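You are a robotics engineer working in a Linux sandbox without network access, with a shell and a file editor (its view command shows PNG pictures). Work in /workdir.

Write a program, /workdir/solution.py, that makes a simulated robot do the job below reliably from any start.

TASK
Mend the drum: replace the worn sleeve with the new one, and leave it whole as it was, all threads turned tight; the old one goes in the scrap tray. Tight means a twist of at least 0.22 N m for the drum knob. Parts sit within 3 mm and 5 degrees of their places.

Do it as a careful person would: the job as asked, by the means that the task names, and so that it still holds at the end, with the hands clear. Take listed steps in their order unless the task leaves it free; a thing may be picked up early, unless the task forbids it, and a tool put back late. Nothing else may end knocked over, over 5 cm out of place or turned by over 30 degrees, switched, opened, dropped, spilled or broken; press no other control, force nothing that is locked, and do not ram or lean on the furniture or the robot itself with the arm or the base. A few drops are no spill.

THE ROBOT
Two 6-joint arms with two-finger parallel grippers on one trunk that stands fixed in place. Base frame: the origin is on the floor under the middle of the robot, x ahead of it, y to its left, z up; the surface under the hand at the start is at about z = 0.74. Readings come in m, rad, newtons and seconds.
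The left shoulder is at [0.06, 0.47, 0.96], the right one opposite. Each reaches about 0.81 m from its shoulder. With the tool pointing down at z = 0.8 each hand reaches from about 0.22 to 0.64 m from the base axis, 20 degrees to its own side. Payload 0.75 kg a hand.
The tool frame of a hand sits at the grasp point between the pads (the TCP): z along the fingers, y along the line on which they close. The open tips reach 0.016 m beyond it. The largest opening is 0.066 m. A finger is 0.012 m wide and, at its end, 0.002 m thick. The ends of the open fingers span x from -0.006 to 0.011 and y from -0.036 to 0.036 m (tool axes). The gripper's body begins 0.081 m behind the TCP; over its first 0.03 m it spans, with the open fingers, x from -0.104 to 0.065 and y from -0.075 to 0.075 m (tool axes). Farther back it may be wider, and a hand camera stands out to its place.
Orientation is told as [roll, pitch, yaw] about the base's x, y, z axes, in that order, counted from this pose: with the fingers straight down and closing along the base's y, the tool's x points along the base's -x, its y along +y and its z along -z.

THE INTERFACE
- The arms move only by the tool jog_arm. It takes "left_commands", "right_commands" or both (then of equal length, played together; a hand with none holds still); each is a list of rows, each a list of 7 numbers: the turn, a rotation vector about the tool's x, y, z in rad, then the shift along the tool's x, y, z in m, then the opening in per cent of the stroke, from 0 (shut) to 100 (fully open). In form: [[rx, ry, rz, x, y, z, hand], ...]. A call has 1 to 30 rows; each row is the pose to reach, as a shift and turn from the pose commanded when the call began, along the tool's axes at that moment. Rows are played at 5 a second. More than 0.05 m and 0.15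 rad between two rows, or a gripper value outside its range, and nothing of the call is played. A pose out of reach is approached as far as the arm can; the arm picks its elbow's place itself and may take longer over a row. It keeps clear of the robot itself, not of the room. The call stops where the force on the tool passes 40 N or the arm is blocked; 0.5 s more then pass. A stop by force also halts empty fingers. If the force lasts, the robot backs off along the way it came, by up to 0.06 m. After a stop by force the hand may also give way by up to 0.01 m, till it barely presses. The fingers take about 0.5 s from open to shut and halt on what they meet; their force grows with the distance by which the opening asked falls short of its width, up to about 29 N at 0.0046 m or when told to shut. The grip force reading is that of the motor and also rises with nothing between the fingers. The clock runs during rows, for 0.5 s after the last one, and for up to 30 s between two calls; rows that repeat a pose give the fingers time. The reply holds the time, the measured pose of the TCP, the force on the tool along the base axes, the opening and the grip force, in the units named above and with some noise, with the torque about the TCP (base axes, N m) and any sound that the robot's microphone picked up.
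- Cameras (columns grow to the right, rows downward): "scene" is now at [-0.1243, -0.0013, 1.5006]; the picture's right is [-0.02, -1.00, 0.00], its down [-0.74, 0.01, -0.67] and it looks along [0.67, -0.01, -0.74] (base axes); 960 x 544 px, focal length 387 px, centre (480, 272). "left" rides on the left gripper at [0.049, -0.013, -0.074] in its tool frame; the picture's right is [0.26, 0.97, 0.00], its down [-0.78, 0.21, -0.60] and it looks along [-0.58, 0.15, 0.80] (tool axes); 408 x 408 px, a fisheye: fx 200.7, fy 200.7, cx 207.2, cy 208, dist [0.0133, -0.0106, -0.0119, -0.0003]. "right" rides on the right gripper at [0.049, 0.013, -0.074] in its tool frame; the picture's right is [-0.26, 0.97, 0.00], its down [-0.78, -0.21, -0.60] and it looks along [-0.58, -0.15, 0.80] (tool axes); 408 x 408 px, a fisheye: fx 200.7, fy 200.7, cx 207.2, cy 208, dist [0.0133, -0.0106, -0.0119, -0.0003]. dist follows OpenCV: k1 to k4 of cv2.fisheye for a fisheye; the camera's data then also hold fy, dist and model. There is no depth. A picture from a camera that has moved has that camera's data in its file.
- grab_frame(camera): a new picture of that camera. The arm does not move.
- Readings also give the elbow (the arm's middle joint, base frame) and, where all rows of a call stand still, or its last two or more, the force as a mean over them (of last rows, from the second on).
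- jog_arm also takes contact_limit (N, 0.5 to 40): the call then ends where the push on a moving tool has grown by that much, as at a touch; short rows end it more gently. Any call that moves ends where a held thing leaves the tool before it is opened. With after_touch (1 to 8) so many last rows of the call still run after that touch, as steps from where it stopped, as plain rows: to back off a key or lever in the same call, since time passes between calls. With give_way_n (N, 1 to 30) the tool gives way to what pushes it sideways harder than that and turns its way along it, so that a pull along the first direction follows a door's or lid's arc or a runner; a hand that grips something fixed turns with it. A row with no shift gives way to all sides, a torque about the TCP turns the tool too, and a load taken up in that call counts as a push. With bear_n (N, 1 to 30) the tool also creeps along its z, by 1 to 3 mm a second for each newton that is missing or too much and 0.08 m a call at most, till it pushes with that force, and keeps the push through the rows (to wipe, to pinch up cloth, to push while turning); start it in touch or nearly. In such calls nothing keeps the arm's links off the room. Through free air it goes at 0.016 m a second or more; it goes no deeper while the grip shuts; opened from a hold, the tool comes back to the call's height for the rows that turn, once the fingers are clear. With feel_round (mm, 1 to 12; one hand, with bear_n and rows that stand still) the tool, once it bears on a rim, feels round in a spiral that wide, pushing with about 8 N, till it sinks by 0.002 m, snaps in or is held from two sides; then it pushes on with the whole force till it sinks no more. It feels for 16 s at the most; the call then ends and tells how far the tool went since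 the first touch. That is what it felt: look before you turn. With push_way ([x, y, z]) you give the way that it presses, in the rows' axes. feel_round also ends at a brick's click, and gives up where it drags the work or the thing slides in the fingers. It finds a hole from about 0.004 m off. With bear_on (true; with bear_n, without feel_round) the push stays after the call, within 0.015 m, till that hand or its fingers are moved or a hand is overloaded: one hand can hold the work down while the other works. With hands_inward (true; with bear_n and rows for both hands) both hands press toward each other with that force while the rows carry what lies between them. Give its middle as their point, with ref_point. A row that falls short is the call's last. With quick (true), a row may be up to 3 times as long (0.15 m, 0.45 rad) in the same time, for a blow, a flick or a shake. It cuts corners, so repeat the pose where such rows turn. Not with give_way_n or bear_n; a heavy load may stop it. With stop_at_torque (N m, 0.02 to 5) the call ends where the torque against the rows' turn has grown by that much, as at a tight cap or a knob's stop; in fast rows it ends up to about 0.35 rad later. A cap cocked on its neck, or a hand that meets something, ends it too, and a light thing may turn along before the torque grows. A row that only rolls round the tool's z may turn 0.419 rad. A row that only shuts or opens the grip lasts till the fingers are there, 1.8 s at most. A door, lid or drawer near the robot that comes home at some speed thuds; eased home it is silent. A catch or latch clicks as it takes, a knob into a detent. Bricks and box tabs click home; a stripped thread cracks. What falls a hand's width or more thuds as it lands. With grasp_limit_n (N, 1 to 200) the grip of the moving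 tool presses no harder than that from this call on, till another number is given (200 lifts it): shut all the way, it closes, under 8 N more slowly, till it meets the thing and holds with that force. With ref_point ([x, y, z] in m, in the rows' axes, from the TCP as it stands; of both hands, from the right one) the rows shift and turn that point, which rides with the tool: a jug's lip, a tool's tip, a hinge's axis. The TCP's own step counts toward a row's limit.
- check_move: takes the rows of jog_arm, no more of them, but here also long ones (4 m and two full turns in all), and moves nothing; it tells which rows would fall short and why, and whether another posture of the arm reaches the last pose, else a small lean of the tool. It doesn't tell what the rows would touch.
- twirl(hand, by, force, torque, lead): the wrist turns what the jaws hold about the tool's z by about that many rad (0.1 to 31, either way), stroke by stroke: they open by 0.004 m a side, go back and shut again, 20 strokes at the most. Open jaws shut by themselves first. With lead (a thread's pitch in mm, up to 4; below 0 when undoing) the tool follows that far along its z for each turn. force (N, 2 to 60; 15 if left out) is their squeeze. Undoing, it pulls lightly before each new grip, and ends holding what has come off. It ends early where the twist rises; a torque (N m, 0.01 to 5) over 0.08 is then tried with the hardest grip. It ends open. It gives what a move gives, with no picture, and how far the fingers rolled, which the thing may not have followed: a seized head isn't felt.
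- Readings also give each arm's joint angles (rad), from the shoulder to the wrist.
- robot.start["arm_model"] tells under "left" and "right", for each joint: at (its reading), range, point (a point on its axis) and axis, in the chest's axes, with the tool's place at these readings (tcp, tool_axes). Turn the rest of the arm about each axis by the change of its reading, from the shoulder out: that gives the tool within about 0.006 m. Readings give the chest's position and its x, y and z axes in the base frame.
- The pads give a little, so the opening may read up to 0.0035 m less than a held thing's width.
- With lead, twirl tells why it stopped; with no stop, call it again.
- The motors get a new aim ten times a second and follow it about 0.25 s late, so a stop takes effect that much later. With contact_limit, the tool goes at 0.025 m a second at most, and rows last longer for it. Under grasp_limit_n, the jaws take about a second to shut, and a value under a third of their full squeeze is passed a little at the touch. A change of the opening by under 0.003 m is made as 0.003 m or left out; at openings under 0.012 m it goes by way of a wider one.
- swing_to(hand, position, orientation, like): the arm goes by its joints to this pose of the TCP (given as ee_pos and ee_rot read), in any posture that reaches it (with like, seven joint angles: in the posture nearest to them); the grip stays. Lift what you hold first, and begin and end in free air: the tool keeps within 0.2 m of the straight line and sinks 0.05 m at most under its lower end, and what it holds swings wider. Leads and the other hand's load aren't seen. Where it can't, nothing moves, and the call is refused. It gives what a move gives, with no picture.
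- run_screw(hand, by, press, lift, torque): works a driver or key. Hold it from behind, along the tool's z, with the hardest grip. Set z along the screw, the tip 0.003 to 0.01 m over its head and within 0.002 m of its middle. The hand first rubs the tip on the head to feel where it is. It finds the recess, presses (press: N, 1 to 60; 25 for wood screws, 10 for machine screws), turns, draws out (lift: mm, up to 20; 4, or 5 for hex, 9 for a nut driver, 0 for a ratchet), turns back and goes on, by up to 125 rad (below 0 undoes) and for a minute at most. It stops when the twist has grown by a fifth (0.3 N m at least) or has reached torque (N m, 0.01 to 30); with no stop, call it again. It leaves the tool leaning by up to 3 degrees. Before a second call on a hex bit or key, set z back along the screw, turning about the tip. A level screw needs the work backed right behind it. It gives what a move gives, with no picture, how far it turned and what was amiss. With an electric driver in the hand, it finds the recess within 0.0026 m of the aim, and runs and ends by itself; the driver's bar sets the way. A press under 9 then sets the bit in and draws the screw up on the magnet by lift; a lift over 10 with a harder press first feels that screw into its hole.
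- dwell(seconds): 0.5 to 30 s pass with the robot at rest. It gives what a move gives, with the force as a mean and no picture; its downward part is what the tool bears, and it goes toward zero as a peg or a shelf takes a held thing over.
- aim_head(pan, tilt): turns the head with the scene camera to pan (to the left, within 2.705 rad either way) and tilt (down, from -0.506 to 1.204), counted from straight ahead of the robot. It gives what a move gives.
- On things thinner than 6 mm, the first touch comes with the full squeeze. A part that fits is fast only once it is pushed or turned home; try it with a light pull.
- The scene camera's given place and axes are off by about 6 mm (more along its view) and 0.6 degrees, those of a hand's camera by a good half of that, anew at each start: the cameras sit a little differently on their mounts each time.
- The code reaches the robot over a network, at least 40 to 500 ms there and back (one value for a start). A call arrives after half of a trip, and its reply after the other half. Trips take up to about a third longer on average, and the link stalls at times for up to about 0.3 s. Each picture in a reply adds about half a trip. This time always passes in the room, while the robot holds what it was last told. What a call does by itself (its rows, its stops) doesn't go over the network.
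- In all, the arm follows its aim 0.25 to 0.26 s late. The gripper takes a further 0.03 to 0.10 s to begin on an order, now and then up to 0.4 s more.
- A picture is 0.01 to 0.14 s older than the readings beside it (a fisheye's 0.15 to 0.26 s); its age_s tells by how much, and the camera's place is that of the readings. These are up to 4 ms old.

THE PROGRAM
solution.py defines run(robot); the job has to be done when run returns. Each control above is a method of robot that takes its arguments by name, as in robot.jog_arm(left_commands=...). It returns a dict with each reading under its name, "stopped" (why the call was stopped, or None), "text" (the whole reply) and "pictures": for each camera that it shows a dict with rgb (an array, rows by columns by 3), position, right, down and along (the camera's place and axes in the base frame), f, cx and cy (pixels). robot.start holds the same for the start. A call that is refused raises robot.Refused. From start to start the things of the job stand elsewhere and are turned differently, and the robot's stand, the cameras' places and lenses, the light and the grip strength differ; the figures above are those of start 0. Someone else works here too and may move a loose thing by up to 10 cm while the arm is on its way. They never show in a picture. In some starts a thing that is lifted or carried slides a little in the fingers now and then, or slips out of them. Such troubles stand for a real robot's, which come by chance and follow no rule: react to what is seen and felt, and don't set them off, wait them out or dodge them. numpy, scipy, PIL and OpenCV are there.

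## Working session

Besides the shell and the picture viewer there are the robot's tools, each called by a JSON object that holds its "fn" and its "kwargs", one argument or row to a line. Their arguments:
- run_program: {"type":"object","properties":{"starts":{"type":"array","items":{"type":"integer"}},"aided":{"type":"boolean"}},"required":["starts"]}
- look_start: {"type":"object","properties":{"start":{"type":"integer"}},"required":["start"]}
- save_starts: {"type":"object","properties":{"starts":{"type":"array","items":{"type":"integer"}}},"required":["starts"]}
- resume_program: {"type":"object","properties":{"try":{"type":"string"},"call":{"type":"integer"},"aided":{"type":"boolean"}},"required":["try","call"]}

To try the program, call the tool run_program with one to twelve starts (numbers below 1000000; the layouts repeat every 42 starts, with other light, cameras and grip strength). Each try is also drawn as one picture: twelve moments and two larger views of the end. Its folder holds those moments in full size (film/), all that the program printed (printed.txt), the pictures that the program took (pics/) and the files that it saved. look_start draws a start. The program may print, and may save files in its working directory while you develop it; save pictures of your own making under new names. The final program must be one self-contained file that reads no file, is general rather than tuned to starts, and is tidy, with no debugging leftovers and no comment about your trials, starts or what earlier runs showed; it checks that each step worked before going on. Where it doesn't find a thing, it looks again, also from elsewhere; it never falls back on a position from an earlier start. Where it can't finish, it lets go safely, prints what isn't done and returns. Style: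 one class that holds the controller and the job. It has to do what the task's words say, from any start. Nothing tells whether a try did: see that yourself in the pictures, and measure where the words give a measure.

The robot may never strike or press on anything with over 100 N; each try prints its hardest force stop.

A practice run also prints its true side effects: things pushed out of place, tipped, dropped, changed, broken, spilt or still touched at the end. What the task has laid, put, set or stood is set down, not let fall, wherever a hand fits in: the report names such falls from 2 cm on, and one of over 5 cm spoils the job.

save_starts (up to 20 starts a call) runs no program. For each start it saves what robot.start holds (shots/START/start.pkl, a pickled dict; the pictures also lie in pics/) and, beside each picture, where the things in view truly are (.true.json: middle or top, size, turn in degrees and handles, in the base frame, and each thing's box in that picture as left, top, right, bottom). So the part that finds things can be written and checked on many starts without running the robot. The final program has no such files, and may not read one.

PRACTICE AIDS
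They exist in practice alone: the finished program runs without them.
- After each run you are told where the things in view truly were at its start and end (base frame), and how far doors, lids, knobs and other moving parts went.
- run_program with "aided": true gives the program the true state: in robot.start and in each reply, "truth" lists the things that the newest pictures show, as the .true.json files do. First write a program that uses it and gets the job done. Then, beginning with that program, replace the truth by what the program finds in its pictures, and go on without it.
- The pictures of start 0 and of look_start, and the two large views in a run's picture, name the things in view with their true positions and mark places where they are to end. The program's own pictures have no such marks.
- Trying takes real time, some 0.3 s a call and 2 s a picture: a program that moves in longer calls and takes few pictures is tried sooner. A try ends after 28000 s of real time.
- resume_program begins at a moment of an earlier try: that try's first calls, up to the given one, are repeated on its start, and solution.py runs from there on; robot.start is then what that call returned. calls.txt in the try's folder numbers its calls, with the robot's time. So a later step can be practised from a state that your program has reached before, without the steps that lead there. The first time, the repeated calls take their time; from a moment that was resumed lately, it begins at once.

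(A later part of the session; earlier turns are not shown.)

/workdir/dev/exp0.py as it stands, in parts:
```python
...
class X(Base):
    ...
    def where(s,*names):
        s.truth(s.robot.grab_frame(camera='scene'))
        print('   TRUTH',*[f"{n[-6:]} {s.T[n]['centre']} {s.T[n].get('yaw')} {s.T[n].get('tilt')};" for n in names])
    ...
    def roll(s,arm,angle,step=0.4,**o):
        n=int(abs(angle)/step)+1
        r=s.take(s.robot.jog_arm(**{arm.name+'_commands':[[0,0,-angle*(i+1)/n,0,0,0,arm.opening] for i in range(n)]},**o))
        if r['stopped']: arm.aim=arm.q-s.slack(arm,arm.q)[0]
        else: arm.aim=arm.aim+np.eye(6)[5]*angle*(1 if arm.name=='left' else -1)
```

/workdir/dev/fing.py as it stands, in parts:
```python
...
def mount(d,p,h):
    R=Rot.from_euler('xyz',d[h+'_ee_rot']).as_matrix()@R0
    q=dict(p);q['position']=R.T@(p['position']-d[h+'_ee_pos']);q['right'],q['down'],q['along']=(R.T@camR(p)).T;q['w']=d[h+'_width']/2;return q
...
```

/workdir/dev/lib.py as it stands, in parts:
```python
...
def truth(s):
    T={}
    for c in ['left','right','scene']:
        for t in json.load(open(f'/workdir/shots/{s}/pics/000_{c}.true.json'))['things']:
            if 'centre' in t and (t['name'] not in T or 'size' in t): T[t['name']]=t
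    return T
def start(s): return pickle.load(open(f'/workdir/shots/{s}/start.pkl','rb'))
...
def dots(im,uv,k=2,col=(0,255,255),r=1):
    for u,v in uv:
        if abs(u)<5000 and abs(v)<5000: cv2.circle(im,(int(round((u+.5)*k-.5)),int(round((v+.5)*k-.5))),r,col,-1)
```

View /workdir/v/z.png

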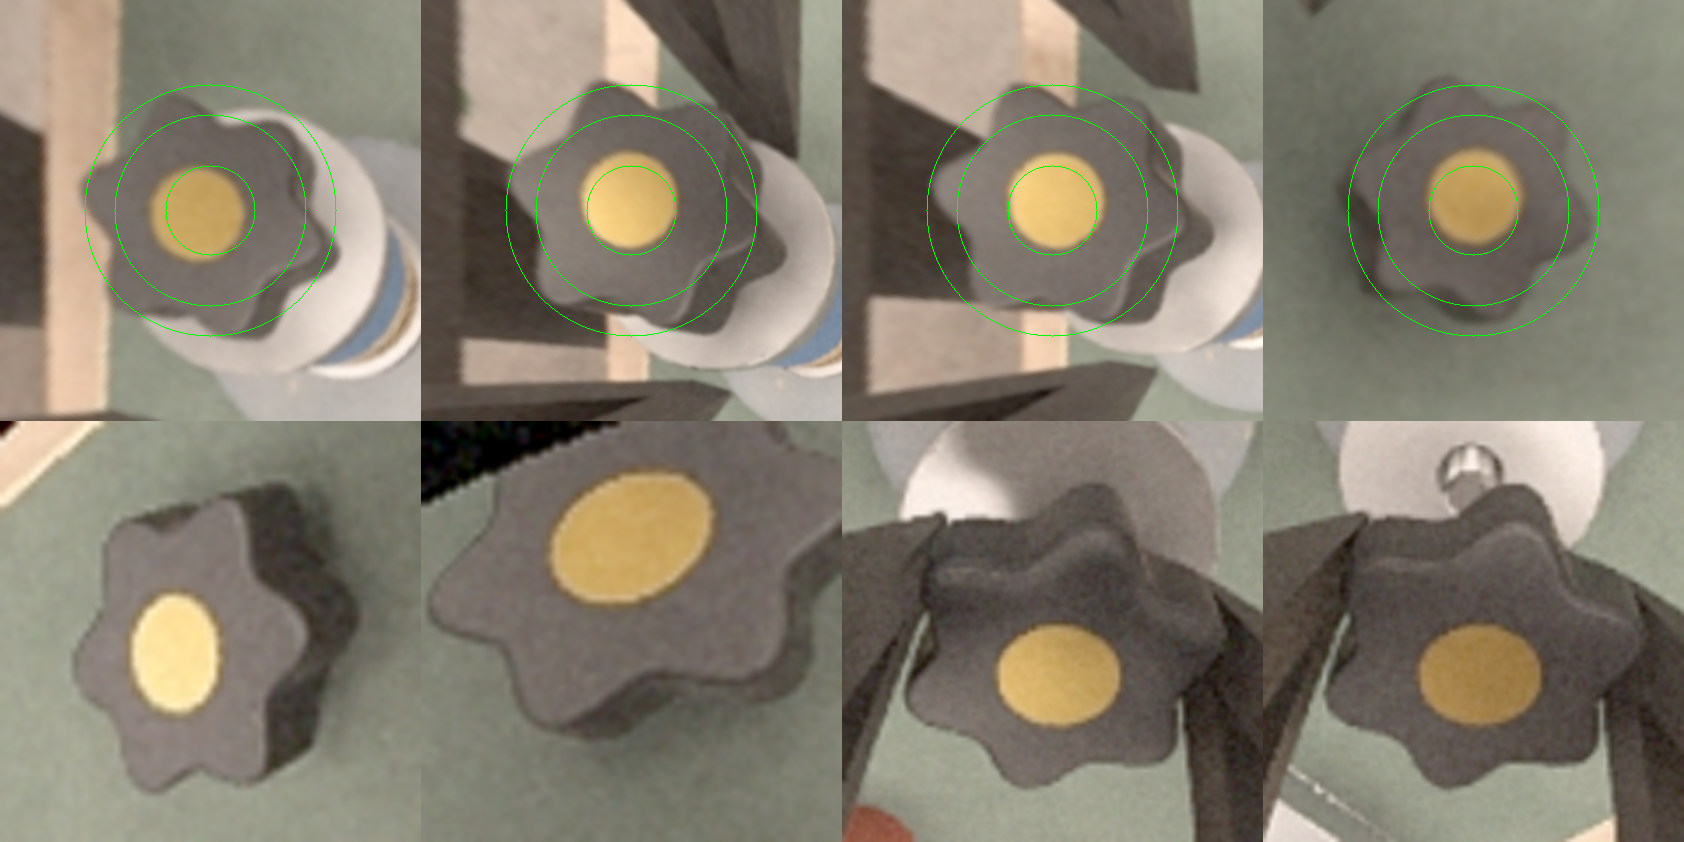

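```bash
cd /workdir && mkdir -p src && cat > src/0_head.py <<'E'
"""Replace the worn sleeve of a sanding drum that stands on its setting post."""
from types import SimpleNamespace as Bag

import cv2
import numpy as np
from scipy.spatial.transform import Rotation

UP = np.array([0.0, 0.0, 1.0])
FLAT = np.array([1.0, 1.0, 0.0])
DOWN = np.diag([-1.0, 1.0, -1.0])       # the tool's axes with the fingers straight down
JOINTS = [0, 1, 3, 4, 5, 6]             # the readings that belong to real joints
STROKE = 0.066
MAT_Z = 0.75
MAT_HALF = np.array([0.1627, 0.338])
TRAVEL_Z = MAT_Z + 0.19                 # from here on a held part clears the post
PITCH = 0.0015

# Middle and half range of each colour as (ln R/G, ln B/G, ln G), counted from the mat's colour.
TINTS = {
    "mat": ((0.0, 0.0, -0.2), (0.08, 0.08, 0.9)),
    "wood": ((0.2, -0.05, 0.6), (0.14, 0.11, 0.5)),
    "grey": ((0.11, 0.125, 0.2), (0.08, 0.07, 0.8)),
    "dark": ((0.15, 0.11, -0.9), (0.11, 0.11, 0.7)),
    "yellow": ((0.31, -0.55, 0.3), (0.18, 0.3, 0.7)),
    "red": ((0.68, -0.06, -0.5), (0.32, 0.18, 0.9)),
    "blue": ((-0.18, 0.42, -0.3), (0.2, 0.2, 0.9)),
    "tan": ((0.3, -0.22, -0.1), (0.14, 0.15, 0.8)),
}


def turn(vector):
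    return Rotation.from_rotvec(vector).as_matrix()


def turn_of(matrix):
    return Rotation.from_matrix(matrix).as_rotvec()


def unit(v):
    return v / (np.linalg.norm(v, axis=-1, keepdims=True) + 1e-12)


def size(v):
    return np.linalg.norm(v, axis=-1)


def wrap(angle, period=2 * np.pi):
    return (angle + period / 2) % period - period / 2


def grid(*ticks):
    return np.stack(np.meshgrid(*ticks), -1).reshape(-1, len(ticks))


def ring(radius, z, count=48, lobes=0.0):
    angle = np.arange(count) * 2 * np.pi / count
    radius = radius + lobes * np.cos(6 * angle)
    return np.c_[radius * np.cos(angle), radius * np.sin(angle), np.full(count, z)]


def oblong(half, z, step):
    corners = np.c_[np.array([[1, 1], [-1, 1], [-1, -1], [1, -1], [1, 1]]) * half, np.full(5, z)]
    return np.vstack([np.linspace(a, b, int(size(b - a) / step), endpoint=False) for a, b in zip(corners, corners[1:])])


def outline(*loops):
    """Edges from loops of (points, face, tint); face is 1 for a top edge, -1 for a bottom edge, 0 if always seen."""
    along = np.vstack([unit(np.roll(points, -1, 0) - np.roll(points, 1, 0)) for points, _, _ in loops])
    return Bag(points=np.vstack([points for points, _, _ in loops]), along=along, wall=np.cross(along, UP),
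               face=np.array([face * UP for points, face, _ in loops for _ in points]),
               tint=np.array([TINTS[tint] for points, _, tint in loops for _ in points]))


def likeness(tint, colours):
    middle, span = np.moveaxis(np.float32(tint), -2, 0)
    return 1 / (1 + np.square(np.square((colours - middle) / span)).sum(-1))


def tube(tint, radius, bore, half, **more):
    loops = [(ring(radius, face * half), face, tint) for face in (1, -1)]
    loops += [(ring(bore, face * half, 24)[::-1], face, tint) for face in (1, -1)]
    skin = np.vstack([ring(radius - 0.0015, z, 14) for z in (-0.9 * half, 0, 0.9 * half)])
    return Bag(edges=outline(*loops), patches=[(skin, tint)], radius=radius, half=half, period=0, **more)


def make_things():
    """Shapes of the things, about their middles.

    seat: height of the middle over the mat when on the post; entry: that height where it first meets the post;
    pinch: the point of the part that goes between the pads; width: the opening when it is held.
    """
    sleeve = dict(radius=0.0255, bore=0.0235, half=0.019, entry=0.128, pinch=0.002, width=0.049)
    knob = outline((ring(0.0186, 0.0105, 72, 0.0023), 1, "dark"), (ring(0.0186, -0.001, 72, 0.0023), -1, "dark"),
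                   (ring(0.0078, 0.0117, 36), 0, "yellow"))
    tray = outline(*[(oblong((0.06, 0.05), 0.014 * face, 0.008), face, "grey") for face in (1, -1)])
    return [
        Bag(name="post", edges=outline((ring(0.062, 0.0, 72), 0, "grey")), radius=0.062, half=0.0085, period=0,
            patches=[(np.vstack([ring(0.058, 0.001, 24), ring(0.045, 0.003, 12)]), "grey")]),
        Bag(name="scrap tray", edges=tray, radius=0.078, half=0.014, period=np.pi,
            patches=[(np.vstack([oblong((0.057, 0.047), z, 0.018) for z in (-0.012, 0.012)]), "grey")]),
        Bag(name="knob", edges=knob, radius=0.021, half=0.0115, period=np.pi / 3,
            patches=[(ring(0.017, 0.01, 24, 0.0023), "dark"), (ring(0.004, 0.0117, 6), "yellow")],
            seat=0.1305, entry=0.1435, pinch=0.001, width=0.0353),
        tube("grey", 0.027, 0.0063, 0.005, name="flange", seat=0.114, entry=0.137, pinch=0.0025, width=0.0525),
        tube("blue", name="blue sleeve", seat=0.089, **sleeve),
        tube("tan", name="worn sleeve", seat=0.051, **sleeve),
        tube("red", name="new sleeve", seat=0.051, **sleeve),
    ]


class DrumMender:
    """The controller and the job. Places are kept in a frame that is tied to the green mat."""

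    def __init__(self, robot):
        self.robot = robot
        self.arms = [self.make_arm(name) for name in ("left", "right")]
        self.take(robot.start)
        for arm in self.arms:
            arm.aim = arm.q - self.slack(arm, arm.q)[0]
        self.mat = Bag(edges=outline((oblong(MAT_HALF, 0.0, 0.011), 0, "mat")))
        self.things = make_things()
        self.post, self.tray, self.knob, self.flange, self.blue, self.worn, self.new = self.things
        for thing in self.things:
            thing.p, thing.R, thing.place = None, np.eye(3), "mat"
        for thing in (self.knob, self.flange, self.blue, self.worn):
            thing.place = "post"

E
cat > src/1_kin.py <<'E'
    # ------------------------------------------------------------------ the arms' model

    def make_arm(self, name):
        model = self.robot.start["arm_model"][name]
        chest = np.array(self.robot.start["chest position"])
        points, tcp = np.array(model["point"])[JOINTS] + chest, np.array(model["tcp"]) + chest
        spread = np.r_[[0.012] * 3, 0.005, 0.005, 0.02, [0.02] * 3, [0.05] * 3, 0.03, 0.03]
        return Bag(name=name, at=np.array(model["at"])[JOINTS], limits=np.array(model["range"])[JOINTS],
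                   points=points, axes=unit(np.array(model["axis"])[JOINTS]), tcp=tcp,
                   tool=turn(turn_of(np.array(model["tool_axes"]).T)), hand=size(tcp - points[4]),
                   span=size(points[2] - points[1]) + size(points[4] - points[2]),
                   bias=np.zeros(len(spread)), doubt=np.diag(spread ** 2), play=np.zeros(6),
                   opening=100.0, load=None, parked=False)

    @staticmethod
    def forward(arm, q):
        """The tool's place and axes, the Jacobian and the joints' places."""
        R, t, axes, points = np.eye(3), np.zeros(3), [], []
        for Q, axis, point in zip(turn(arm.axes * (q - arm.at)[:, None]), arm.axes, arm.points):
            axes.append(R @ axis)
            points.append(R @ point + t)
            R, t = R @ Q, t + R @ (point - Q @ point)
        p = R @ arm.tcp + t
        return p, R @ arm.tool, np.c_[np.cross(axes, p - np.array(points)), axes].T, points

    def inverse(self, arm, p, R, q):
        for _ in range(40):
            p0, R0, J, _ = self.forward(arm, q)
            miss = np.r_[p - p0, turn_of(R @ R0.T)]
            if np.abs(miss).max() < 2e-5:
                break
            step = np.linalg.solve(J.T @ J + 1e-5 * np.eye(6), J.T @ miss)
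            q = np.clip(q + step * min(1.0, 0.3 / np.abs(step).max()), *arm.limits.T)
        return q

    def levers(self, arm, q):
        """How far the hand's weight hangs out from the shoulder and from the elbow."""
        p, _, _, points = self.forward(arm, q)
        return size(((p + points[4]) / 2 - points[1:3]) * FLAT)

    @staticmethod
    def stand_basis(p):
        basis = np.eye(6)
        basis[:3, 3:] = np.cross(np.eye(3), p - [0.4, 0.1, MAT_Z]).T
        return basis

    def error_basis(self, arm, q):
        """How the stand's offset, the joints' offsets and their sag move the true tool away from the read one."""
        p, _, J, _ = self.forward(arm, q)
        return np.c_[self.stand_basis(p), J, J[:, 1:3] * self.levers(arm, q)]

    def slack(self, arm, q):
        """Middle and half width of the band in which friction lets each joint rest off its aim."""
        lever = self.levers(arm, q)[0]
        return (np.array([0, 0.051 * lever, 0.006, 0, 0.001, 0]),
                np.array([0.004, 0.045 * lever, 0.007, 0.003, 0.004, 0.003]))

    def pose(self, arm):
        """Where the tool truly is."""
        error = self.error_basis(arm, arm.q) @ arm.bias + arm.play
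        return arm.read[0] + error[:3], turn(error[3:]) @ arm.read[1]

    def joints_for(self, arm, p, R, q):
        for _ in range(2):
            error = self.error_basis(arm, q) @ arm.bias + arm.play
            read = p - error[:3], turn(-error[3:]) @ R
            stretch = read[0] - arm.hand * read[1][:, 2] - arm.points[1]
            q = self.inverse(arm, read[0] - unit(stretch) * max(size(stretch) - arm.span + 0.002, 0), read[1], q)
        return q

    def overreach(self, arm, p, R):
        """By how much a pose lies beyond the arm's easy reach."""
        shoulder = arm.points[1] + self.stand_basis(arm.points[1])[:3] @ arm.bias[:6]
        return size(p - arm.hand * R[:, 2] - shoulder) - arm.span + 0.008

    def take(self, reply):
        for arm in self.arms:
            arm.read = (np.array(reply[arm.name + "_ee_pos"]),
                        Rotation.from_euler("xyz", reply[arm.name + "_ee_rot"]).as_matrix() @ DOWN)
            q = np.array(reply[arm.name + "_joint angles"])[JOINTS]
            arm.q = np.clip(self.inverse(arm, *arm.read, q), q - 0.003, q + 0.003)
            arm.width = reply[arm.name + "_width"]
            arm.push = reply[arm.name + "_wrist_force"][2]
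            arm.twist = reply[arm.name + "_torque"][2]

E
cat > src/3_vision.py <<'E'
    # ------------------------------------------------------------------ pictures

    def snap(self, camera):
        pic = self.robot.grab_frame(camera=camera)["pictures"][camera]
        return Bag(rgb=cv2.GaussianBlur(np.float32(pic["rgb"]) / 255, (0, 0), 0.6), p=np.array(pic["position"]),
                   R=turn(turn_of(np.array([pic["right"], pic["down"], pic["along"]]).T)),
                   f=pic["f"], centre=np.array([pic["cx"], pic["cy"]]), mat_colour=np.zeros(3, np.float32),
                   dist=np.r_[pic["dist"][::-1], 1] if "dist" in pic else None)

    @staticmethod
    def project(view, points, eye=None):
        p, R = eye or (view.p, view.R)
        x, y, z = np.moveaxis((points - p) @ R, -1, 0)
        if view.dist is None:
            scale = view.f / np.maximum(z, 1e-3)
        else:
            r = np.hypot(x, y) + 1e-12
            angle = np.arctan2(r, z)
            scale = view.f * angle * np.polyval(view.dist, np.minimum(angle, 1.25) ** 2) / r
        return np.stack([x * scale, y * scale], -1) + view.centre

    @staticmethod
    def sample(view, uv):
        flat = np.float32(uv).reshape(len(uv), -1, 2)
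        return cv2.remap(view.rgb, flat, None, cv2.INTER_LINEAR).reshape(*uv.shape[:-1], 3)

    @staticmethod
    def colours(view, rgb):
        return np.log(rgb + 0.02) @ np.float32([[1, 0, 0], [-1, -1, 1], [0, 1, 0]]) - view.mat_colour

    def colours_at(self, view, points):
        return self.colours(view, self.sample(view, self.project(view, points)))

    def match(self, view, points, tint):
        return likeness(TINTS[tint], self.colours_at(view, points)).mean(-1)

    def fit(self, view, edges, eye_for, spread, reaches, weigh, noise=0.5):
        """Lay edges on the picture. eye_for(x) is the camera's pose in their frame, spread the doubt about x.

        Each round seeks, up to its reach in pixels, the steps in colour that weigh(inside, outside) favours.
        """
        prior = np.linalg.inv(spread) if np.ndim(spread) == 2 else np.diag(np.asarray(spread) ** -2.0)
        x, each = np.zeros(len(prior)), np.arange(len(edges.points))
        for reach in reaches:
            eye = eye_for(x)
            uv, ahead, beyond = (self.project(view, edges.points + 1e-4 * way, eye)
                                 for way in (0, edges.along, edges.wall + edges.face))
            normals = unit(ahead - uv) @ [[0, 1], [-1, 0]]
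            normals *= np.sign((normals * (beyond - uv)).sum(1))[:, None]
            sight = eye[0] - edges.points
            shown = (edges.wall * sight).sum(1) * (edges.face * sight).sum(1) <= 0
            shown &= unit(-sight) @ eye[1][:, 2] > 0.5

            t = np.arange(-reach - 2.5, reach + 2.51, 0.5)
            strip = self.sample(view, uv[:, None] + t[:, None] * normals[:, None])
            jump, colours = size(strip[:, 6:-4] - strip[:, 4:-6]), self.colours(view, strip)
            peak = np.pad((jump[:, 1:-1] >= jump[:, :-2]) & (jump[:, 1:-1] >= jump[:, 2:]), ((0, 0), (1, 1)))
            score = jump * peak * weigh(colours[:, :-10], colours[:, 10:])
            best = np.clip(score.argmax(1), 1, jump.shape[1] - 2)
            a, b, c = (jump[each, best + k] for k in (-1, 0, 1))
            found = shown & (score[each, best] > 0.008)
            offsets = np.where(found, t[best + 5] + 0.25 * (a - c) / np.minimum(a - 2 * b + c, -1e-6), 0)

            J = np.array([((self.project(view, edges.points, eye_for(x + nudge)) - uv) * normals).sum(1)
                          for nudge in np.eye(len(x)) * 1e-5]).T / 1e-5
            step = np.zeros(len(x))
            for scale in np.maximum(reach * np.array([0.6, 0.4, 0.25, 0.15, 0.15]), 0.4):
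                weight = found / (1 + ((J @ step - offsets) / scale) ** 2) / noise ** 2
                info = J.T @ (J * weight[:, None]) + prior
                step = np.linalg.solve(info, J.T @ (weight * offsets) - prior @ x)
            x = x + step
        good = found & (np.abs(J @ step - offsets) < 1.0)
        self.last_fit = Bag(uv=uv[shown], hit=(uv + offsets[:, None] * normals)[good])  #DEV
        return Bag(x=x, doubt=np.linalg.inv(info), quality=good.sum() / max(shown.sum(), 0.3 * len(shown)))

    def calibrate_mount(self, arm):
        """Find how the camera sits on the hand from the outline of the open fingers."""
        view = self.snap(arm.name)
        p, R = arm.read[1].T @ (view.p - arm.read[0]), arm.read[1].T @ view.R
        finger = np.array([[13.8, 13.4, -10], [8.5, 2.3, 16], [8.4, 0, 16], [-1, 0, 16], [-17.7, 4.6, -30]]) / 1000
        stretches = (0, np.linspace(0, 0.85, 14)), (2, np.linspace(0.25, 0.75, 5)), (3, np.linspace(0.08, 1, 16))
        points, along = [], []
        for side in (-1, 1):
            corners = (finger + [0, arm.width / 2, 0]) * [1, side, 1]
            for k, shares in stretches:
                points += [corners[k] + share * (corners[k + 1] - corners[k]) for share in shares]
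                along += [side * unit(corners[k + 1] - corners[k])] * len(shares)
        points, along = np.array(points), np.array(along)
        edges = Bag(points=points, along=along, wall=unit(np.cross(along, p - points)), face=0 * along)
        shade = self.colours(view, self.sample(view, self.project(view, points - 0.004 * edges.wall, (p, R))))[:, 2]
        limit = np.percentile(shade, 35) + 0.5

        def eye_for(x):
            return p + x[:3], turn(x[3:]) @ R

        result = self.fit(view, edges, eye_for, [0.003] * 3 + [0.006] * 3, (18, 12, 7, 4, 3),
                          lambda inside, outside: inside[..., 2] < np.minimum(limit, outside[..., 2] - 0.3))
        arm.mount = eye_for(result.x)
        self.note("mount", result.x * 1e3, result.quality)  #DEV
        return result.quality > 0.7

    def learn_mat_colour(self, view):
        spots = grid(np.linspace(-0.9, 0.9, 14), np.linspace(-0.9, 0.9, 28)) * MAT_HALF @ self.mat.R[:, :2].T
        colours = self.colours_at(view, self.mat.p + spots)
        green = colours[:, 0] + colours[:, 1] < -0.11
        if green.sum() < 12:
            raise LookupError("the mat is out of sight")
        view.mat_colour = np.median(colours[green], 0)

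    def fit_mat(self, view, camera_for, spread, reaches):
        """Correct the camera's pose, camera_for(x), by the mat's rim."""
        def eye_for(x):
            p, R = camera_for(x)
            return (p - self.mat.p) @ self.mat.R, self.mat.R.T @ R

        view.p, view.R = camera_for(np.zeros(6))
        self.learn_mat_colour(view)
        result = self.fit(view, self.mat.edges, eye_for, spread, reaches, lambda inside, outside: (
            (likeness(TINTS["mat"], inside) > 0.4) & (likeness(TINTS["wood"], outside) > 0.4)), 1.0)
        view.p, view.R = camera_for(result.x)
        view.fit = result  #DEV
        return result

    def look(self, arm):
        """A picture from the hand. What the mat's rim tells of the hand's true pose goes into the arm's model."""
        view = self.snap(arm.name)
        basis = self.error_basis(arm, arm.q)
        expected = basis @ arm.bias
        spread = basis @ arm.doubt @ basis.T + np.diag(np.r_[[0.0007] * 3, [0.003] * 3] ** 2)

        def camera_for(x):
            R = turn((expected + x)[3:]) @ arm.read[1]
            return arm.read[0] + (expected + x)[:3] + R @ arm.mount[0], R @ arm.mount[1]

        result = self.fit_mat(view, camera_for, spread, (30, 18, 10, 5, 3) if spread[5, 5] > 1e-4 else (10, 5, 3))
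        gain = arm.doubt @ basis.T @ np.linalg.inv(spread)
        arm.bias = arm.bias + gain @ result.x
        arm.doubt = arm.doubt - gain @ (spread - result.doubt) @ gain.T
        arm.play = expected + result.x - basis @ arm.bias
        return view

    def survey(self):
        """A picture from the head."""
        view = self.snap("scene")
        p, R = view.p, view.R
        self.fit_mat(view, lambda x: (p + x[:3], turn(x[3:]) @ R), [0.008] * 3 + [0.012] * 3, (12, 6, 3))
        return view

    def find_mat(self):
        view = self.snap("scene")
        xs, ys = np.arange(0.05, 0.85, 0.002), np.arange(-0.75, 0.75, 0.002)
        spots = grid(xs, ys, [MAT_Z]).reshape(len(ys), len(xs), 3)
        colours = cv2.blur(self.colours_at(view, spots), (3, 3))
        green = (colours[..., :2].sum(-1) < -0.11) & (np.abs(colours[..., 0] - colours[..., 1]) < 0.3)
        _, labels = cv2.connectedComponents(cv2.morphologyEx(np.uint8(green), cv2.MORPH_OPEN, np.ones((7, 7))))
        if not labels.any():
            return False
        patch = spots[labels == np.bincount(labels[labels > 0]).argmax()]
        middle, sides, angle = cv2.minAreaRect(np.float32(patch[:, :2]))
        self.mat.p = np.r_[middle, MAT_Z]
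        self.mat.R = turn(UP * wrap(np.radians(angle + 90 * (sides[0] > sides[1])), np.pi))
        return np.abs(np.sort(sides) - 2 * MAT_HALF).max() < 0.04

    def search(self, view, thing, spots, R):
        """How well the picture suits the thing at each of these spots: its colours there, and others around it."""
        spots = spots[:, None]
        scores = [self.match(view, spots + points @ R.T, tint) for points, tint in thing.patches]
        sight = unit(spots - view.p)
        across = unit(np.cross(sight, view.R[:, 0]))
        halo = ring(np.hypot(thing.radius, thing.half) + 0.007, 0, 16)
        halo = spots + halo[:, :1] * across + halo[:, 1:2] * np.cross(sight, across)
        return np.mean(scores, 0) - 0.7 * self.match(view, halo, thing.patches[0][1])

    def refine(self, view, thing, p, R, spread, reaches=(8, 4, 2.5)):
        """Fit the thing's edges near a pose; spread is the doubt about its shift and turn."""
        def eye_for(x):
            axes = turn(x[3:]) @ R
            return (view.p - p - x[:3]) @ axes, axes.T @ view.R

        def weigh(inside, outside):
            tint = thing.edges.tint[:, None]
            return (likeness(tint, inside) > 0.25) * (1.2 - likeness(tint, outside))

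        result = self.fit(view, thing.edges, eye_for, np.maximum(spread, 1e-5), reaches, weigh)
        return Bag(p=p + result.x[:3], R=turn(result.x[3:]) @ R, quality=result.quality)

    def detect(self, view, thing, around, span):
        """The best fit of the upright thing within span of a place, at that place's height."""
        step = thing.radius / 6
        ticks = np.arange(-int(span / step), int(span / step) + 1) * step
        spots = around + grid(ticks, ticks, [0])
        turns = [turn(UP * thing.period * k / 6) for k in range(6 if thing.period else 1)]
        scores = np.array([np.concatenate([self.search(view, thing, spots[k:k + 4000], R)
                                           for k in range(0, len(spots), 4000)]) for R in turns])
        fits = []
        for _ in range(4):
            k, spot = np.unravel_index(scores.argmax(), scores.shape)
            if scores[k, spot] < 0.2:
                break
            fits.append(self.refine(view, thing, spots[spot], turns[k], [step, step, 0, 0, 0, thing.period / 8]))
            fits[-1].score = scores[k, spot]
            scores[:, size(spots - spots[spot]) < thing.radius] = 0
        return max((fit for fit in fits if fit.quality > 0.2), key=lambda fit: fit.quality + fit.score, default=None)

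E
cat > dev/off.py <<'E'
import sys; sys.path.insert(0,'/workdir/dev')
import glob,pickle,time,numpy as np
from lib import start,truth,dots
src=''.join(open(f).read() for f in sorted(glob.glob('/workdir/src/[0-8]_*.py')))
exec(src)
np.set_printoptions(suppress=True,linewidth=200,precision=2)
NAMES={'post':'drum setting post','scrap tray':'scrap tray','knob':'drum knob','flange':'thick alloy flange','blue sleeve':'blue fine sleeve','worn sleeve':'worn sleeve','new sleeve':'new sleeve'}
class Rb:
    def __init__(s,d): s.start=d; s.cur=d
    def grab_frame(s,camera): return s.cur
class Off(DrumMender):
    def note(s,*a): s.noted=a
def setmat(B,T):
    m=T['sanding drum parts board'];B.mat.p=np.array([*m['centre'][:2],MAT_Z]);B.mat.R=turn(UP*np.radians(m['yaw']+90))
def pic(v,k=1): return cv2.resize((v.rgb[:,:,::-1]*255).astype(np.uint8),None,fx=k,fy=k,interpolation=cv2.INTER_CUBIC)
def draw(B,im,k=1): dots(im,B.last_fit.uv,k); dots(im,B.last_fit.hit,k,(0,0,255))
def sheet(ims,c=4):
    if not ims: return
    while len(ims)%c: ims.append(ims[0]*0)
    cv2.imwrite('/workdir/v/z.png',np.vstack([np.hstack(ims[i:i+c]) for i in range(0,len(ims),c)]))
E
cat > /tmp/t1.py <<'E'
exec(open('/workdir/dev/off.py').read())
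for s in range(40):
    d=start(s);T=truth(s);B=Off(Rb(d))
    ok=B.find_mat(); m=T['sanding drum parts board']
    out=[s,int(ok),((B.mat.p-m['centre'])[:2]*1e3).round(),round(np.degrees(turn_of(B.mat.R)[2])-m['yaw']-90,1)]
    setmat(B,T); v=B.survey(); out+=['q%.2f'%v.fit.quality]
    for th in (B.post,B.tray,B.new):
        t=time.time(); f=B.detect(v,th,B.mat.p+UP*th.half,.4)
        out+=[th.name[:4],f and ((f.p-T[NAMES[th.name]]['centre'])[:2]*1e3).round(),f and '%.2f/%.2f'%(f.quality,f.score)]
    for A in B.arms:
        ok=B.calibrate_mount(A); v=B.look(A); out+=['|%.2f %.2f %d'%(B.noted[2],v.fit.quality,abs(v.fit.x[:3]).max()*1e3)]
    print(*out)
print(time.time()-t,A.span,A.hand,{truth(s)['worn sleeve']['centre'][2] for s in range(40)})
E
python /tmp/t1.py
```

```text
0 0 [ 24. 117.] -8.9 q0.73 post [3. 0.] 0.83/0.73 scra [232. 225.] 0.70/0.71 new  [3. 1.] 0.67/0.85 |1.00 0.73 4 |0.99 0.68 3
1 0 [64. 77.] 6.9 q0.43 post [3. 1.] 0.83/0.67 scra [20. -3.] 0.57/0.65 new  [3. 0.] 0.64/0.64 |0.93 0.18 4 |0.99 0.32 32
2 1 [ 4. 14.] 0.5 q0.71 post [3. 1.] 0.88/0.67 scra [ 0. -3.] 0.80/0.76 new  [ 3. -1.] 0.57/0.69 |0.99 0.82 4 |0.99 0.63 10
3 1 [ 7. -2.] 0.5 q0.79 post [ 3. -0.] 0.82/0.57 scra [ 3. -3.] 0.70/0.74 new  [ 3. -0.] 0.65/0.87 |0.97 0.69 3 |1.00 0.82 6
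4 1 [-4.  0.] 0.5 q0.66 post [1. 0.] 0.83/0.60 scra [18. -1.] 0.67/0.72 new  [1. 1.] 0.53/0.84 |0.94 0.71 6 |1.00 0.68 5
5 1 [ -1. -16.] -1.5 q0.60 post [   5. -181.] 0.56/0.80 scra [ 1. -1.] 0.78/0.80 new  [1. 2.] 0.64/0.84 |0.94 0.52 8 |1.00 0.52 4
6 0 [114. -59.] -1.9 q0.48 post [1. 0.] 0.88/0.56 scra [ 1. -2.] 0.67/0.77 new  [0. 1.] 0.57/0.55 |1.00 0.69 4 |1.00 0.67 6Traceback (most recent call last):
  File "/tmp/t1.py", line 4, in <module>
    ok=B.find_mat(); m=T['sanding drum parts board']
                       ~^^^^^^^^^^^^^^^^^^^^^^^^^^^^
KeyError: 'sanding drum parts board'
```

```bash
cd /workdir && cat > /tmp/t2.py <<'E'
exec(open('/workdir/dev/off.py').read())
ims=[]
for s in (0,1,5,6):
    d=start(s);T=truth(s);B=Off(Rb(d)); v=B.snap('scene')
    xs, ys = np.arange(0.05, 0.85, 0.002), np.arange(-0.4, 0.6, 0.0025)
    spots = grid(xs, ys, [MAT_Z]).reshape(len(ys), len(xs), 3)
    c=cv2.blur(B.colours_at(v,spots),(3,3)); ims.append((B.sample(v,B.project(v,spots))[:,:,::-1]*255).astype(np.uint8)[:400,:400])
    ims.append(cv2.cvtColor(np.clip(-c[...,:2].sum(-1)*700+30,0,255).astype(np.uint8),cv2.COLOR_GRAY2BGR)[:400,:400])
    setmat(B,T); v=B.survey()
    for th in(B.post,B.tray):
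        t=T[NAMES[th.name]];p=np.r_[t['centre'][:2],MAT_Z+th.half]; f=B.refine(v,th,p,turn(UP*np.radians(t['yaw'])),[.005,.005,0,0,0,.1]); im=pic(v,4); draw(B,im,4)
        u=(B.project(v,p)*4).astype(int); ims.append(im[u[1]-200:u[1]+200,u[0]-200:u[0]+200])
sheet(ims)
E
python /tmp/t2.py
```

```text
(no output)
```

View /workdir/v/z.png

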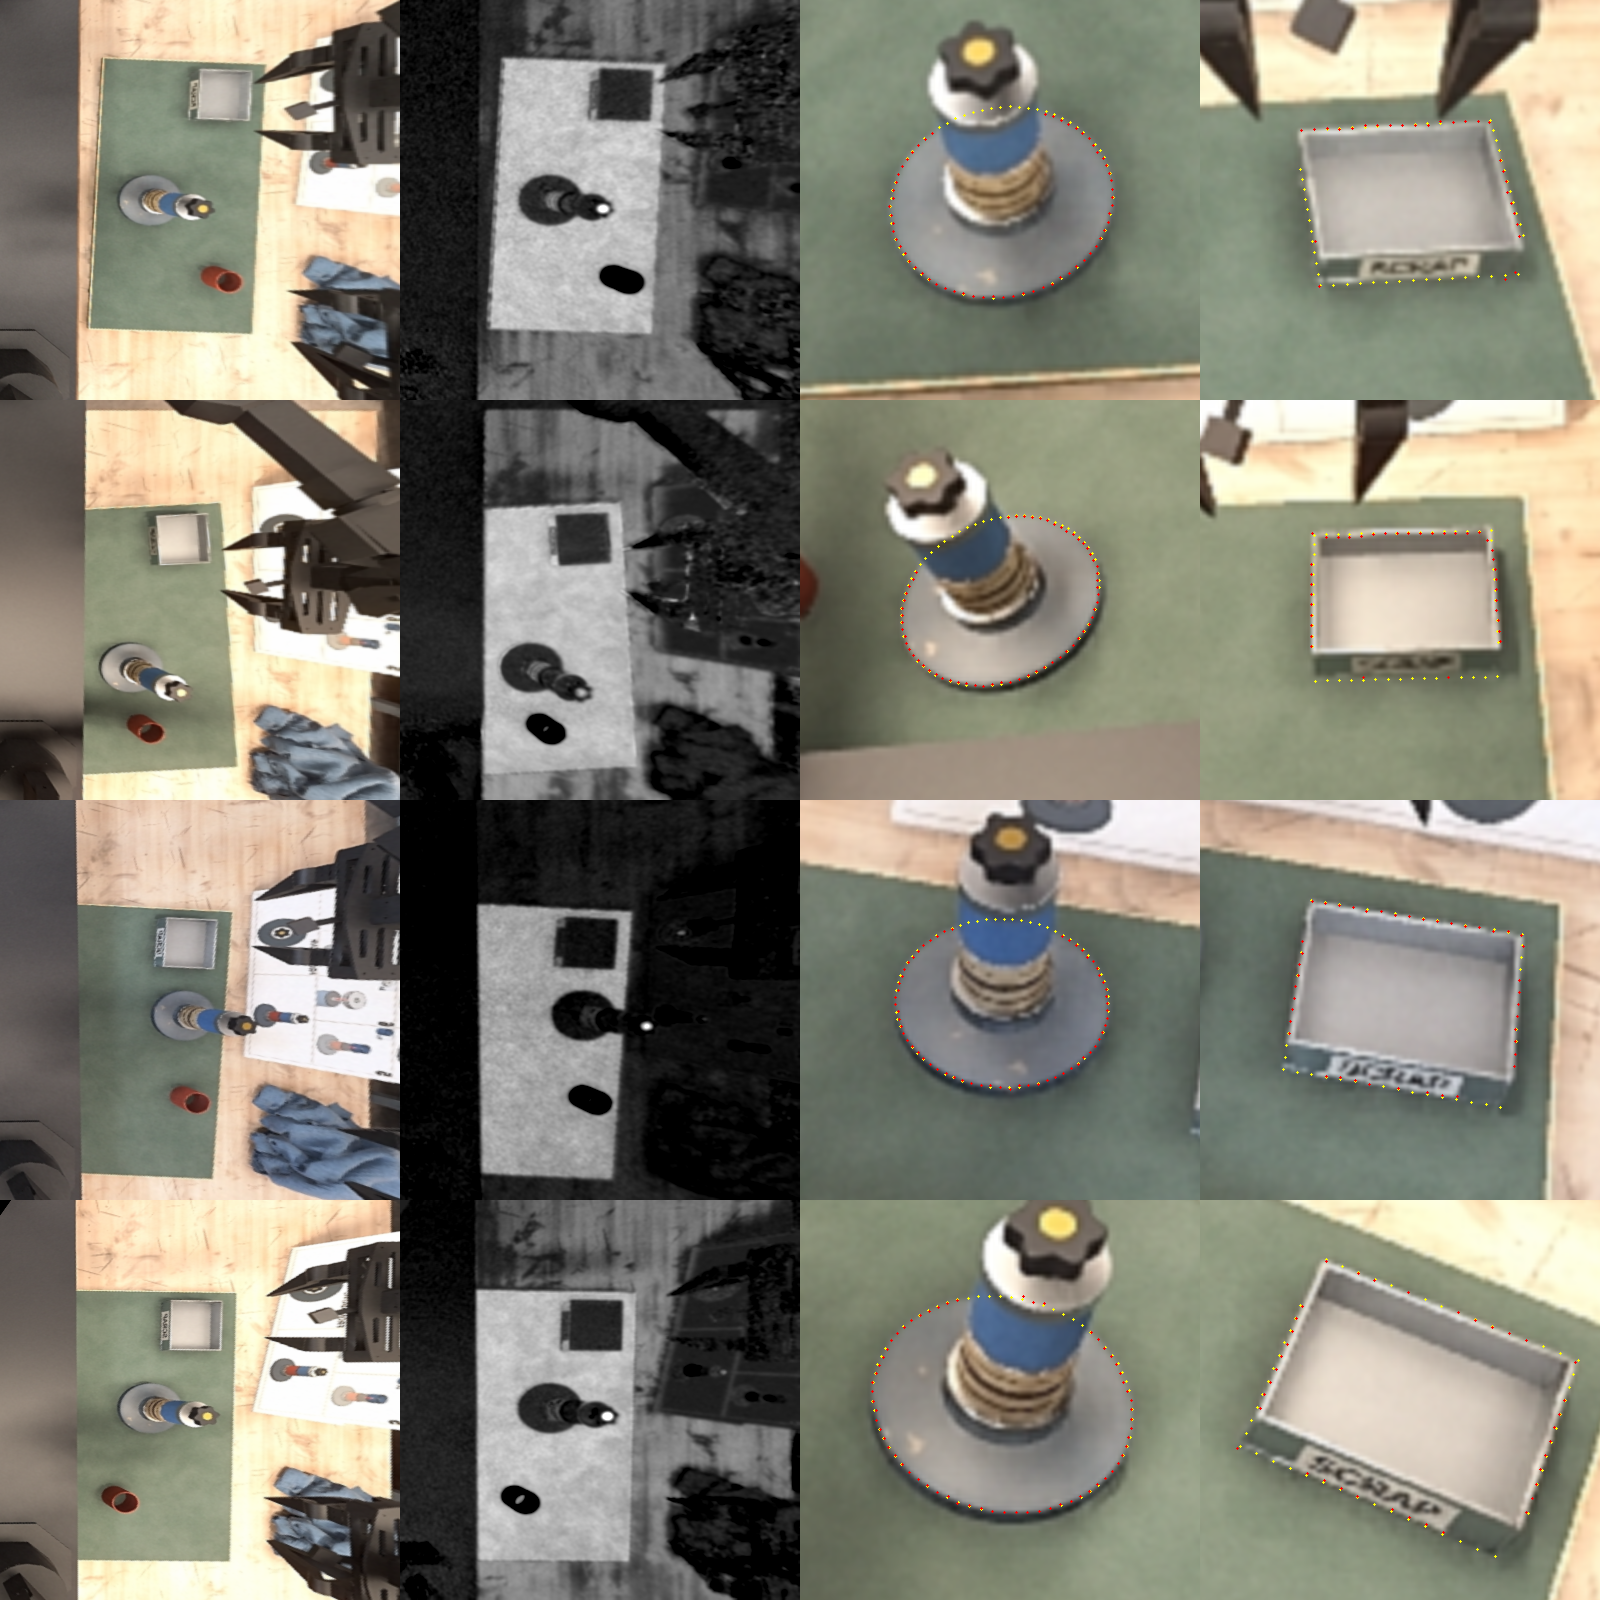

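```bash
cd /workdir && python - <<'E'
import re
p='src/0_head.py'; s=open(p).read()
s=s.replace('''    tray = outline(*[(oblong((0.06, 0.05), 0.014 * face, 0.008), face, "grey") for face in (1, -1)])
''','''    tray = outline((oblong((0.06, 0.05), 0.014, 0.006), 0, "grey"))
''').replace('''patches=[(np.vstack([oblong((0.057, 0.047), z, 0.018) for z in (-0.012, 0.012)]), "grey")]),''','''patches=[(np.vstack([oblong((0.056, 0.046), 0.014, 0.014), ring(0.02, 0.014, 8)]), "grey")]),''')
s=s.replace('''patches=[(np.vstack([ring(0.058, 0.001, 24), ring(0.045, 0.003, 12)]), "grey")]),''','''patches=[(ring(0.057, 0.001, 24), "grey"), (ring(0.018, 0.1, 12), "dark")]),''')
open(p,'w').write(s)
p='src/3_vision.py'; s=open(p).read()
a=s.index('    def find_mat'); b=s.index('    def refine')
s=s[:a]+'''    def find_mat(self):
        """Find the mat by its far edge and its ends, as the robot's stand may hide the near edge."""
        view = self.snap("scene")
        xs, ys = np.arange(0.05, 0.85, 0.002), np.arange(-0.75, 0.75, 0.002)
        spots = grid(xs, ys, [MAT_Z]).reshape(len(ys), len(xs), 3)
        green = self.is_green(cv2.blur(self.colours_at(view, spots), (3, 3)))
        _, labels = cv2.connectedComponents(cv2.morphologyEx(np.uint8(green), cv2.MORPH_OPEN, np.ones((4, 4))))
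        if not labels.any():
            return False
        patch = spots[labels == np.bincount(labels[labels > 0]).argmax()]
        R = min((turn(UP * yaw) for yaw in np.arange(-0.5, 0.5, 0.005)), key=lambda R: np.ptp(patch @ R[:, 1]))
        if abs(np.ptp(patch @ R[:, 1]) - 2 * MAT_HALF[1]) > 0.04:
            return False
        p = R @ ((patch @ R).max(0) - np.r_[MAT_HALF, 0])
        fit = self.refine(view, self.mat, p, R, [0.02, 0.02, 0, 0, 0, 0.05], weigh=lambda inside, outside: (
            self.is_green(inside) & (outside[..., 2] > inside[..., 2] + 0.25)))
        self.mat.p, self.mat.R = fit.p, fit.R
        return True

    def search(self, view, thing, spots, R):
        """How well the picture suits the thing at each of these spots: its colours there, and others around it."""
        spots, patches = spots[:, None], thing.patches
        if thing is self.post:
            patches = patches + [(points + UP * (part.seat - thing.half), tint)
                                 for part in self.things if part.place == "post" for points, tint in part.patches]
        scores = [self.match(view, spots + points @ R.T, tint) for points, tint in patches]
        sight = unit(spots - view.p)
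        across = unit(np.cross(sight, view.R[:, 0]))
        halo = ring(np.hypot(thing.radius, thing.half) + 0.007, 0, 16)
        halo = spots + halo[:, :1] * across + halo[:, 1:2] * np.cross(sight, across)
        return np.mean(scores, 0) - 0.7 * self.match(view, halo, patches[0][1]) / len(patches)

'''+s[b:]
s=s.replace('reaches=(8, 4, 2.5)):','reaches=(8, 4, 2.5), weigh=None):').replace('''        def weigh(inside, outside):
            tint''','''        def by_tint(inside, outside):
            tint''').replace('reaches, weigh)\n        return Bag(p=p','reaches, weigh or by_tint)\n        return Bag(p=p')
s=s.replace('''        green = colours[:, 0] + colours[:, 1] < -0.11
''','''        green = self.is_green(colours)
''').replace('''    def match(self''','''    @staticmethod
    def is_green(colours):
        red, blue, light = np.moveaxis(colours, -1, 0)
        return (red + blue < -0.11) & (red < 0.03) & (blue < 0.12) & (light < -0.2) & (light > -2)

    def match(self''')
open(p,'w').write(s)
E
cat > /tmp/t2.py <<'E'
exec(open('/workdir/dev/off.py').read())
for s in range(0,40,2):
    d=start(s+(s<4));T=truth(s+(s<4));B=Off(Rb(d)); out=[]
    setmat(B,T)
    for c in ('scene',0,1):
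        if c=='scene': v=B.survey()
        else: B.calibrate_mount(B.arms[c]); v=B.look(B.arms[c])
        P=B.mat.p+oblong(MAT_HALF+.008,0,.01)@B.mat.R.T; C=B.colours_at(v,P); C=C[C[:,2]>0.15]
        t=np.array(T['scrap tray']['centre']); D=B.colours_at(v,t+ring(.03,.01))
        out+=[(np.median(C,0)*100).round().astype(int),(np.median(D,0)*100).round().astype(int),'%.2f|'%v.fit.quality]
    print(s,*out)
E
python /tmp/t2.py
```

```text
0 [ 8  0 46] [10 11 32] 0.43| [ 3  4 38] [  3  10 -24] 0.20| [ 8  2 35] [ 6 10 24] 0.30|
2 [22 -3 46] [11 11 25] 0.78| [20 -4 42] [10 11 40] 0.69| [23 -4 44] [11 11 49] 0.82|
4 [24 -3 53] [12 10 40] 0.66| [24 -5 48] [12 14 64] 0.71| [24 -3 50] [12 11 54] 0.68|
6 [ 8  0 48] [11 11 32] 0.47| [18 -2 43] [10 14 42] 0.69| [18 -1 41] [10 12 49] 0.67|
8 [22 -3 47] [12  9 38] 0.64| [15 -1 43] [ 17   5 -88] 0.75| [19 -3 40] [11  9 44] 0.71|
10 [21 -2 42] [11 10 25] 0.76| [21 -3 39] [ 9 12 19] 0.69| [22 -3 40] [11 11 41] 0.68|
12 [ 5  8 29] [ 7  9 26] 0.27| [ 5  4 37] [ 5 13 24] 0.30| [ 6  1 33] [ 9 10 21] 0.47|
14 [21 -1 50] [12 10 33] 0.62| [20 -2 49] [ 7 14 41] 0.83| [22 -2 38] [10 11 48] 0.65|
16 [11 -1 39] [10 10 23] 0.54| [11  0 42] [ 8 12 42] 0.69| [13  1 35] [10  9 23] 0.57|
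18 [21 -3 48] [11 11 32] 0.83| [23 -4 45] [11 10 -7] 0.72| [21 -3 40] [11 10 40] 0.67|
20 [24 -3 51] [13  9 30] 0.72| [23 -4 49] [ 18   6 -78] 0.71| [20 -2 49] [12 10 42] 0.59|
22 [22 -3 45] [11 11 34] 0.69| [22 -4 43] [ 9 12 53] 0.80| [20 -4 41] [11 10 33] 0.72|
24 [19 -3 41] [12 10 24] 0.66| [23 -4 45] [11 12 33] 0.57| [22 -3 42] [12 10 29] 0.68|
26 [15 -3 56] [11 10 38] 0.56| [19 -3 53] [ 8 13 55] 0.74| [20 -3 52] [10 10 56] 0.72|
28 [23 -2 43] [11 11 26] 0.71| [14 -2 39] [  22   -1 -136] 0.61| [15 -2 34] [11 10 30] 0.63|
30 [19 -2 46] [11 10 28] 0.84| [17 -2 42] [11 10 19] 0.65| [15 -1 40] [11  9 27] 0.76|
32 [12  1 40] [10  9 36] 0.70| [12  0 40] [  19    0 -101] 0.70| [ 8  4 32] [ 13   8 -94] 0.41|
34 [21 -3 48] [11 11 29] 0.67| [18 -3 37] [ 9 12 44] 0.69| [23 -3 38] [11 11 44] 0.76|
36 [23 -4 47] [12 10 38] 0.71| [23 -4 37] [11  9 48] 0.70| [23 -4 40] [  18    6 -124] 0.74|
38 [23 -3 55] [12 10 28] 0.58| [20 -3 57] [ 9 12 62] 0.48| [21 -3 52] [10 11 53] 0.65|
```

```bash
cd /workdir && python - <<'E'
p='src/0_head.py'; s=open(p).read()
s=s.replace('''    "wood": ((0.2, -0.05, 0.6), (0.14, 0.11, 0.5)),
''','')
open(p,'w').write(s)
p='src/3_vision.py'; s=open(p).read()
a=s.index('    def fit_mat'); b=s.index('    def look')
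s=s[:a]+'''    def fit_mat(self, view, camera_for, spread):
        """Correct the camera's pose, camera_for(x), by the mat's rim; x is a shift and a turn."""
        def eye_for(x):
            p, R = camera_for(x)
            return (p - self.mat.p) @ self.mat.R, self.mat.R.T @ R

        def contrast(x):
            view.p, view.R = camera_for(x)
            return self.match(view, inner, "mat") - self.match(view, outer, "mat")

        inner, outer = (self.mat.p + oblong(MAT_HALF + margin, 0, 0.02) @ self.mat.R.T for margin in (-0.012, 0.012))
        start = np.zeros(6)
        view.p, view.R = camera_for(start)
        self.learn_mat_colour(view)
        if np.diag(spread)[3:].max() > 0.02 ** 2:
            start = max(grid(*[[0]] * 3, *[np.linspace(-0.12, 0.12, 9)] * 3), key=contrast)
        view.p, view.R = camera_for(start)
        sight = unit(self.mat.p + self.mat.edges.points @ self.mat.R.T - view.p)
        clear = np.ones(len(sight), bool)
        for thing in self.things:
            if thing.p is not None:
                clear &= size(np.cross(sight, thing.p - view.p)) > thing.radius + 0.02
        result = self.fit(view, self.mat.edges, eye_for, spread, (10, 6, 4, 3), lambda inside, outside: (
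            clear[:, None] & (likeness(TINTS["mat"], inside) > 0.4) & (outside[..., 2] > inside[..., 2] + 0.2)), start)
        view.p, view.R = camera_for(result.x)
        view.fit = result  #DEV
        return result

'''+s[b:]
s=s.replace(', spread, (30, 18, 10, 5, 3) if spread[5, 5] > 1e-4 else (10, 5, 3))',', spread)')
s=s.replace('[0.008] * 3 + [0.012] * 3, (12, 6, 3))','np.diag(np.repeat([0.008, 0.012], 3) ** 2))')
s=s.replace('reaches, weigh, noise=0.5):','reaches, weigh, start=0.0):').replace('x, each = np.zeros(len(prior)), np','x, each = np.zeros(len(prior)) + start, np').replace(' / noise ** 2',' / 0.7 ** 2')
open(p,'w').write(s)
E
cat > /tmp/t1.py <<'E'
exec(open('/workdir/dev/off.py').read())
for s in range(40):
    d=start(s);T=truth(s);B=Off(Rb(d))
    ok=B.find_mat(); m=T.get('sanding drum parts board')
    if not ok or not m: print(s,ok,'no truth'); continue
    out=[s,((B.mat.p-m['centre'])[:2]*1e3).round(),round(np.degrees(turn_of(B.mat.R)[2])-m['yaw']-90,1)]
    setmat(B,T); v=B.survey(); out+=['q%.2f'%v.fit.quality]; bad=0
    for th in (B.post,B.tray,B.new):
        t=time.time(); f=B.detect(v,th,B.mat.p+UP*th.half,.35); th.p=f.p
        e=size((f.p-T[NAMES[th.name]]['centre'])[:2]*1e3); bad|=e>5 or f.quality<.5 or f.score<.5
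        out+=[th.name[:4],int(e),f and '%.2f/%.2f'%(f.quality,f.score)]
    for A in B.arms:
        ok=B.calibrate_mount(A); v=B.look(A); out+=['|%.2f %.2f %d'%(B.noted[2],v.fit.quality,abs(v.fit.x[:3]).max()*1e3)]; bad|=B.noted[2]<.85 or abs(v.fit.x[:3]).max()>.013
    if bad or s<4: print(*out)
print(time.time()-t,A.span,A.hand,{truth(s)['worn sleeve']['centre'][2] for s in range(40)})
E
python /tmp/t1.py
```

```text
0 [-12.   7.] 0.4 q0.72 post 3 0.83/0.54 scra 1 0.96/0.82 new  2 0.64/0.85 |1.00 0.73 4 |0.99 0.56 1Traceback (most recent call last):
  File "/tmp/t1.py", line 9, in <module>
    t=time.time(); f=B.detect(v,th,B.mat.p+UP*th.half,.35); th.p=f.p
                                                                 ^^^
AttributeError: 'NoneType' object has no attribute 'p'
```

```bash
cd /workdir && cat > /tmp/t2.py <<'E'
exec(open('/workdir/dev/off.py').read())
for s in (0,1,5,6,12,32):
    d=start(s);T=truth(s);B=Off(Rb(d)); setmat(B,T)
    v=B.snap('scene'); C=B.colours_at(v,B.mat.p+oblong(MAT_HALF*.7,0,.01)); v=B.survey(); c=np.r_[T['drum setting post']['centre'][:2],0]
    print(s,np.median(C,0),v.mat_colour,v.fit.quality,*[np.median(B.colours_at(v,c+ring(*a)),0) for a in((.055,.76),(.003,.892),(.014,.892),(.005,.835),(.005,.80))])
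E
python /tmp/t2.py
```

```text
0 [-0.08 -0.15 -0.54] [-0.09 -0.15 -0.54] 0.7222222222222222 [0.08 0.14 0.01] [ 0.22 -0.35  0.39] [ 0.16  0.09 -0.45] [ 0.12  0.1  -0.09] [-0.19  0.39 -0.3 ]
1 [-0.03 -0.2  -0.51] [-0.03 -0.2  -0.49] 0.6055555555555555 [0.07 0.14 0.03] [ 0.04 -0.01  0.48] [ 0.15  0.08 -0.18] [ 0.08  0.11 -0.64] [-0.18  0.4  -0.76]
5 [-0.07 -0.11 -0.77] [-0.08 -0.11 -0.75] 0.6 [0.06 0.16 0.06] [ 0.33 -0.5   0.21] [ 0.16  0.1  -0.53] [ 0.02  0.21 -0.29] [-0.28  0.51 -0.2 ]
6 [-0.05 -0.17 -0.48] [-0.05 -0.17 -0.49] 0.6388888888888888 [ 0.07  0.15 -0.03] [ 0.16 -0.49  0.39] [ 0.14  0.09 -0.35] [0.1  0.12 0.07] [-0.24  0.48 -0.43]
12 [-0.05 -0.15 -0.28] [-0.05 -0.15 -0.28] 0.8666666666666667 [ 0.06  0.14 -0.06] [ 0.08 -0.24  0.19] [ 0.15  0.05 -0.43] [-0.02  0.3  -0.51] [-0.12  0.41 -0.52]
32 [-0.06 -0.17 -0.47] [-0.06 -0.17 -0.48] 0.8055555555555556 [0.06 0.15 0.01] [ 0.2  -0.3   0.21] [ 0.16  0.07 -0.38] [ 0.02  0.21 -0.2 ] [-0.22  0.42 -0.15]
```

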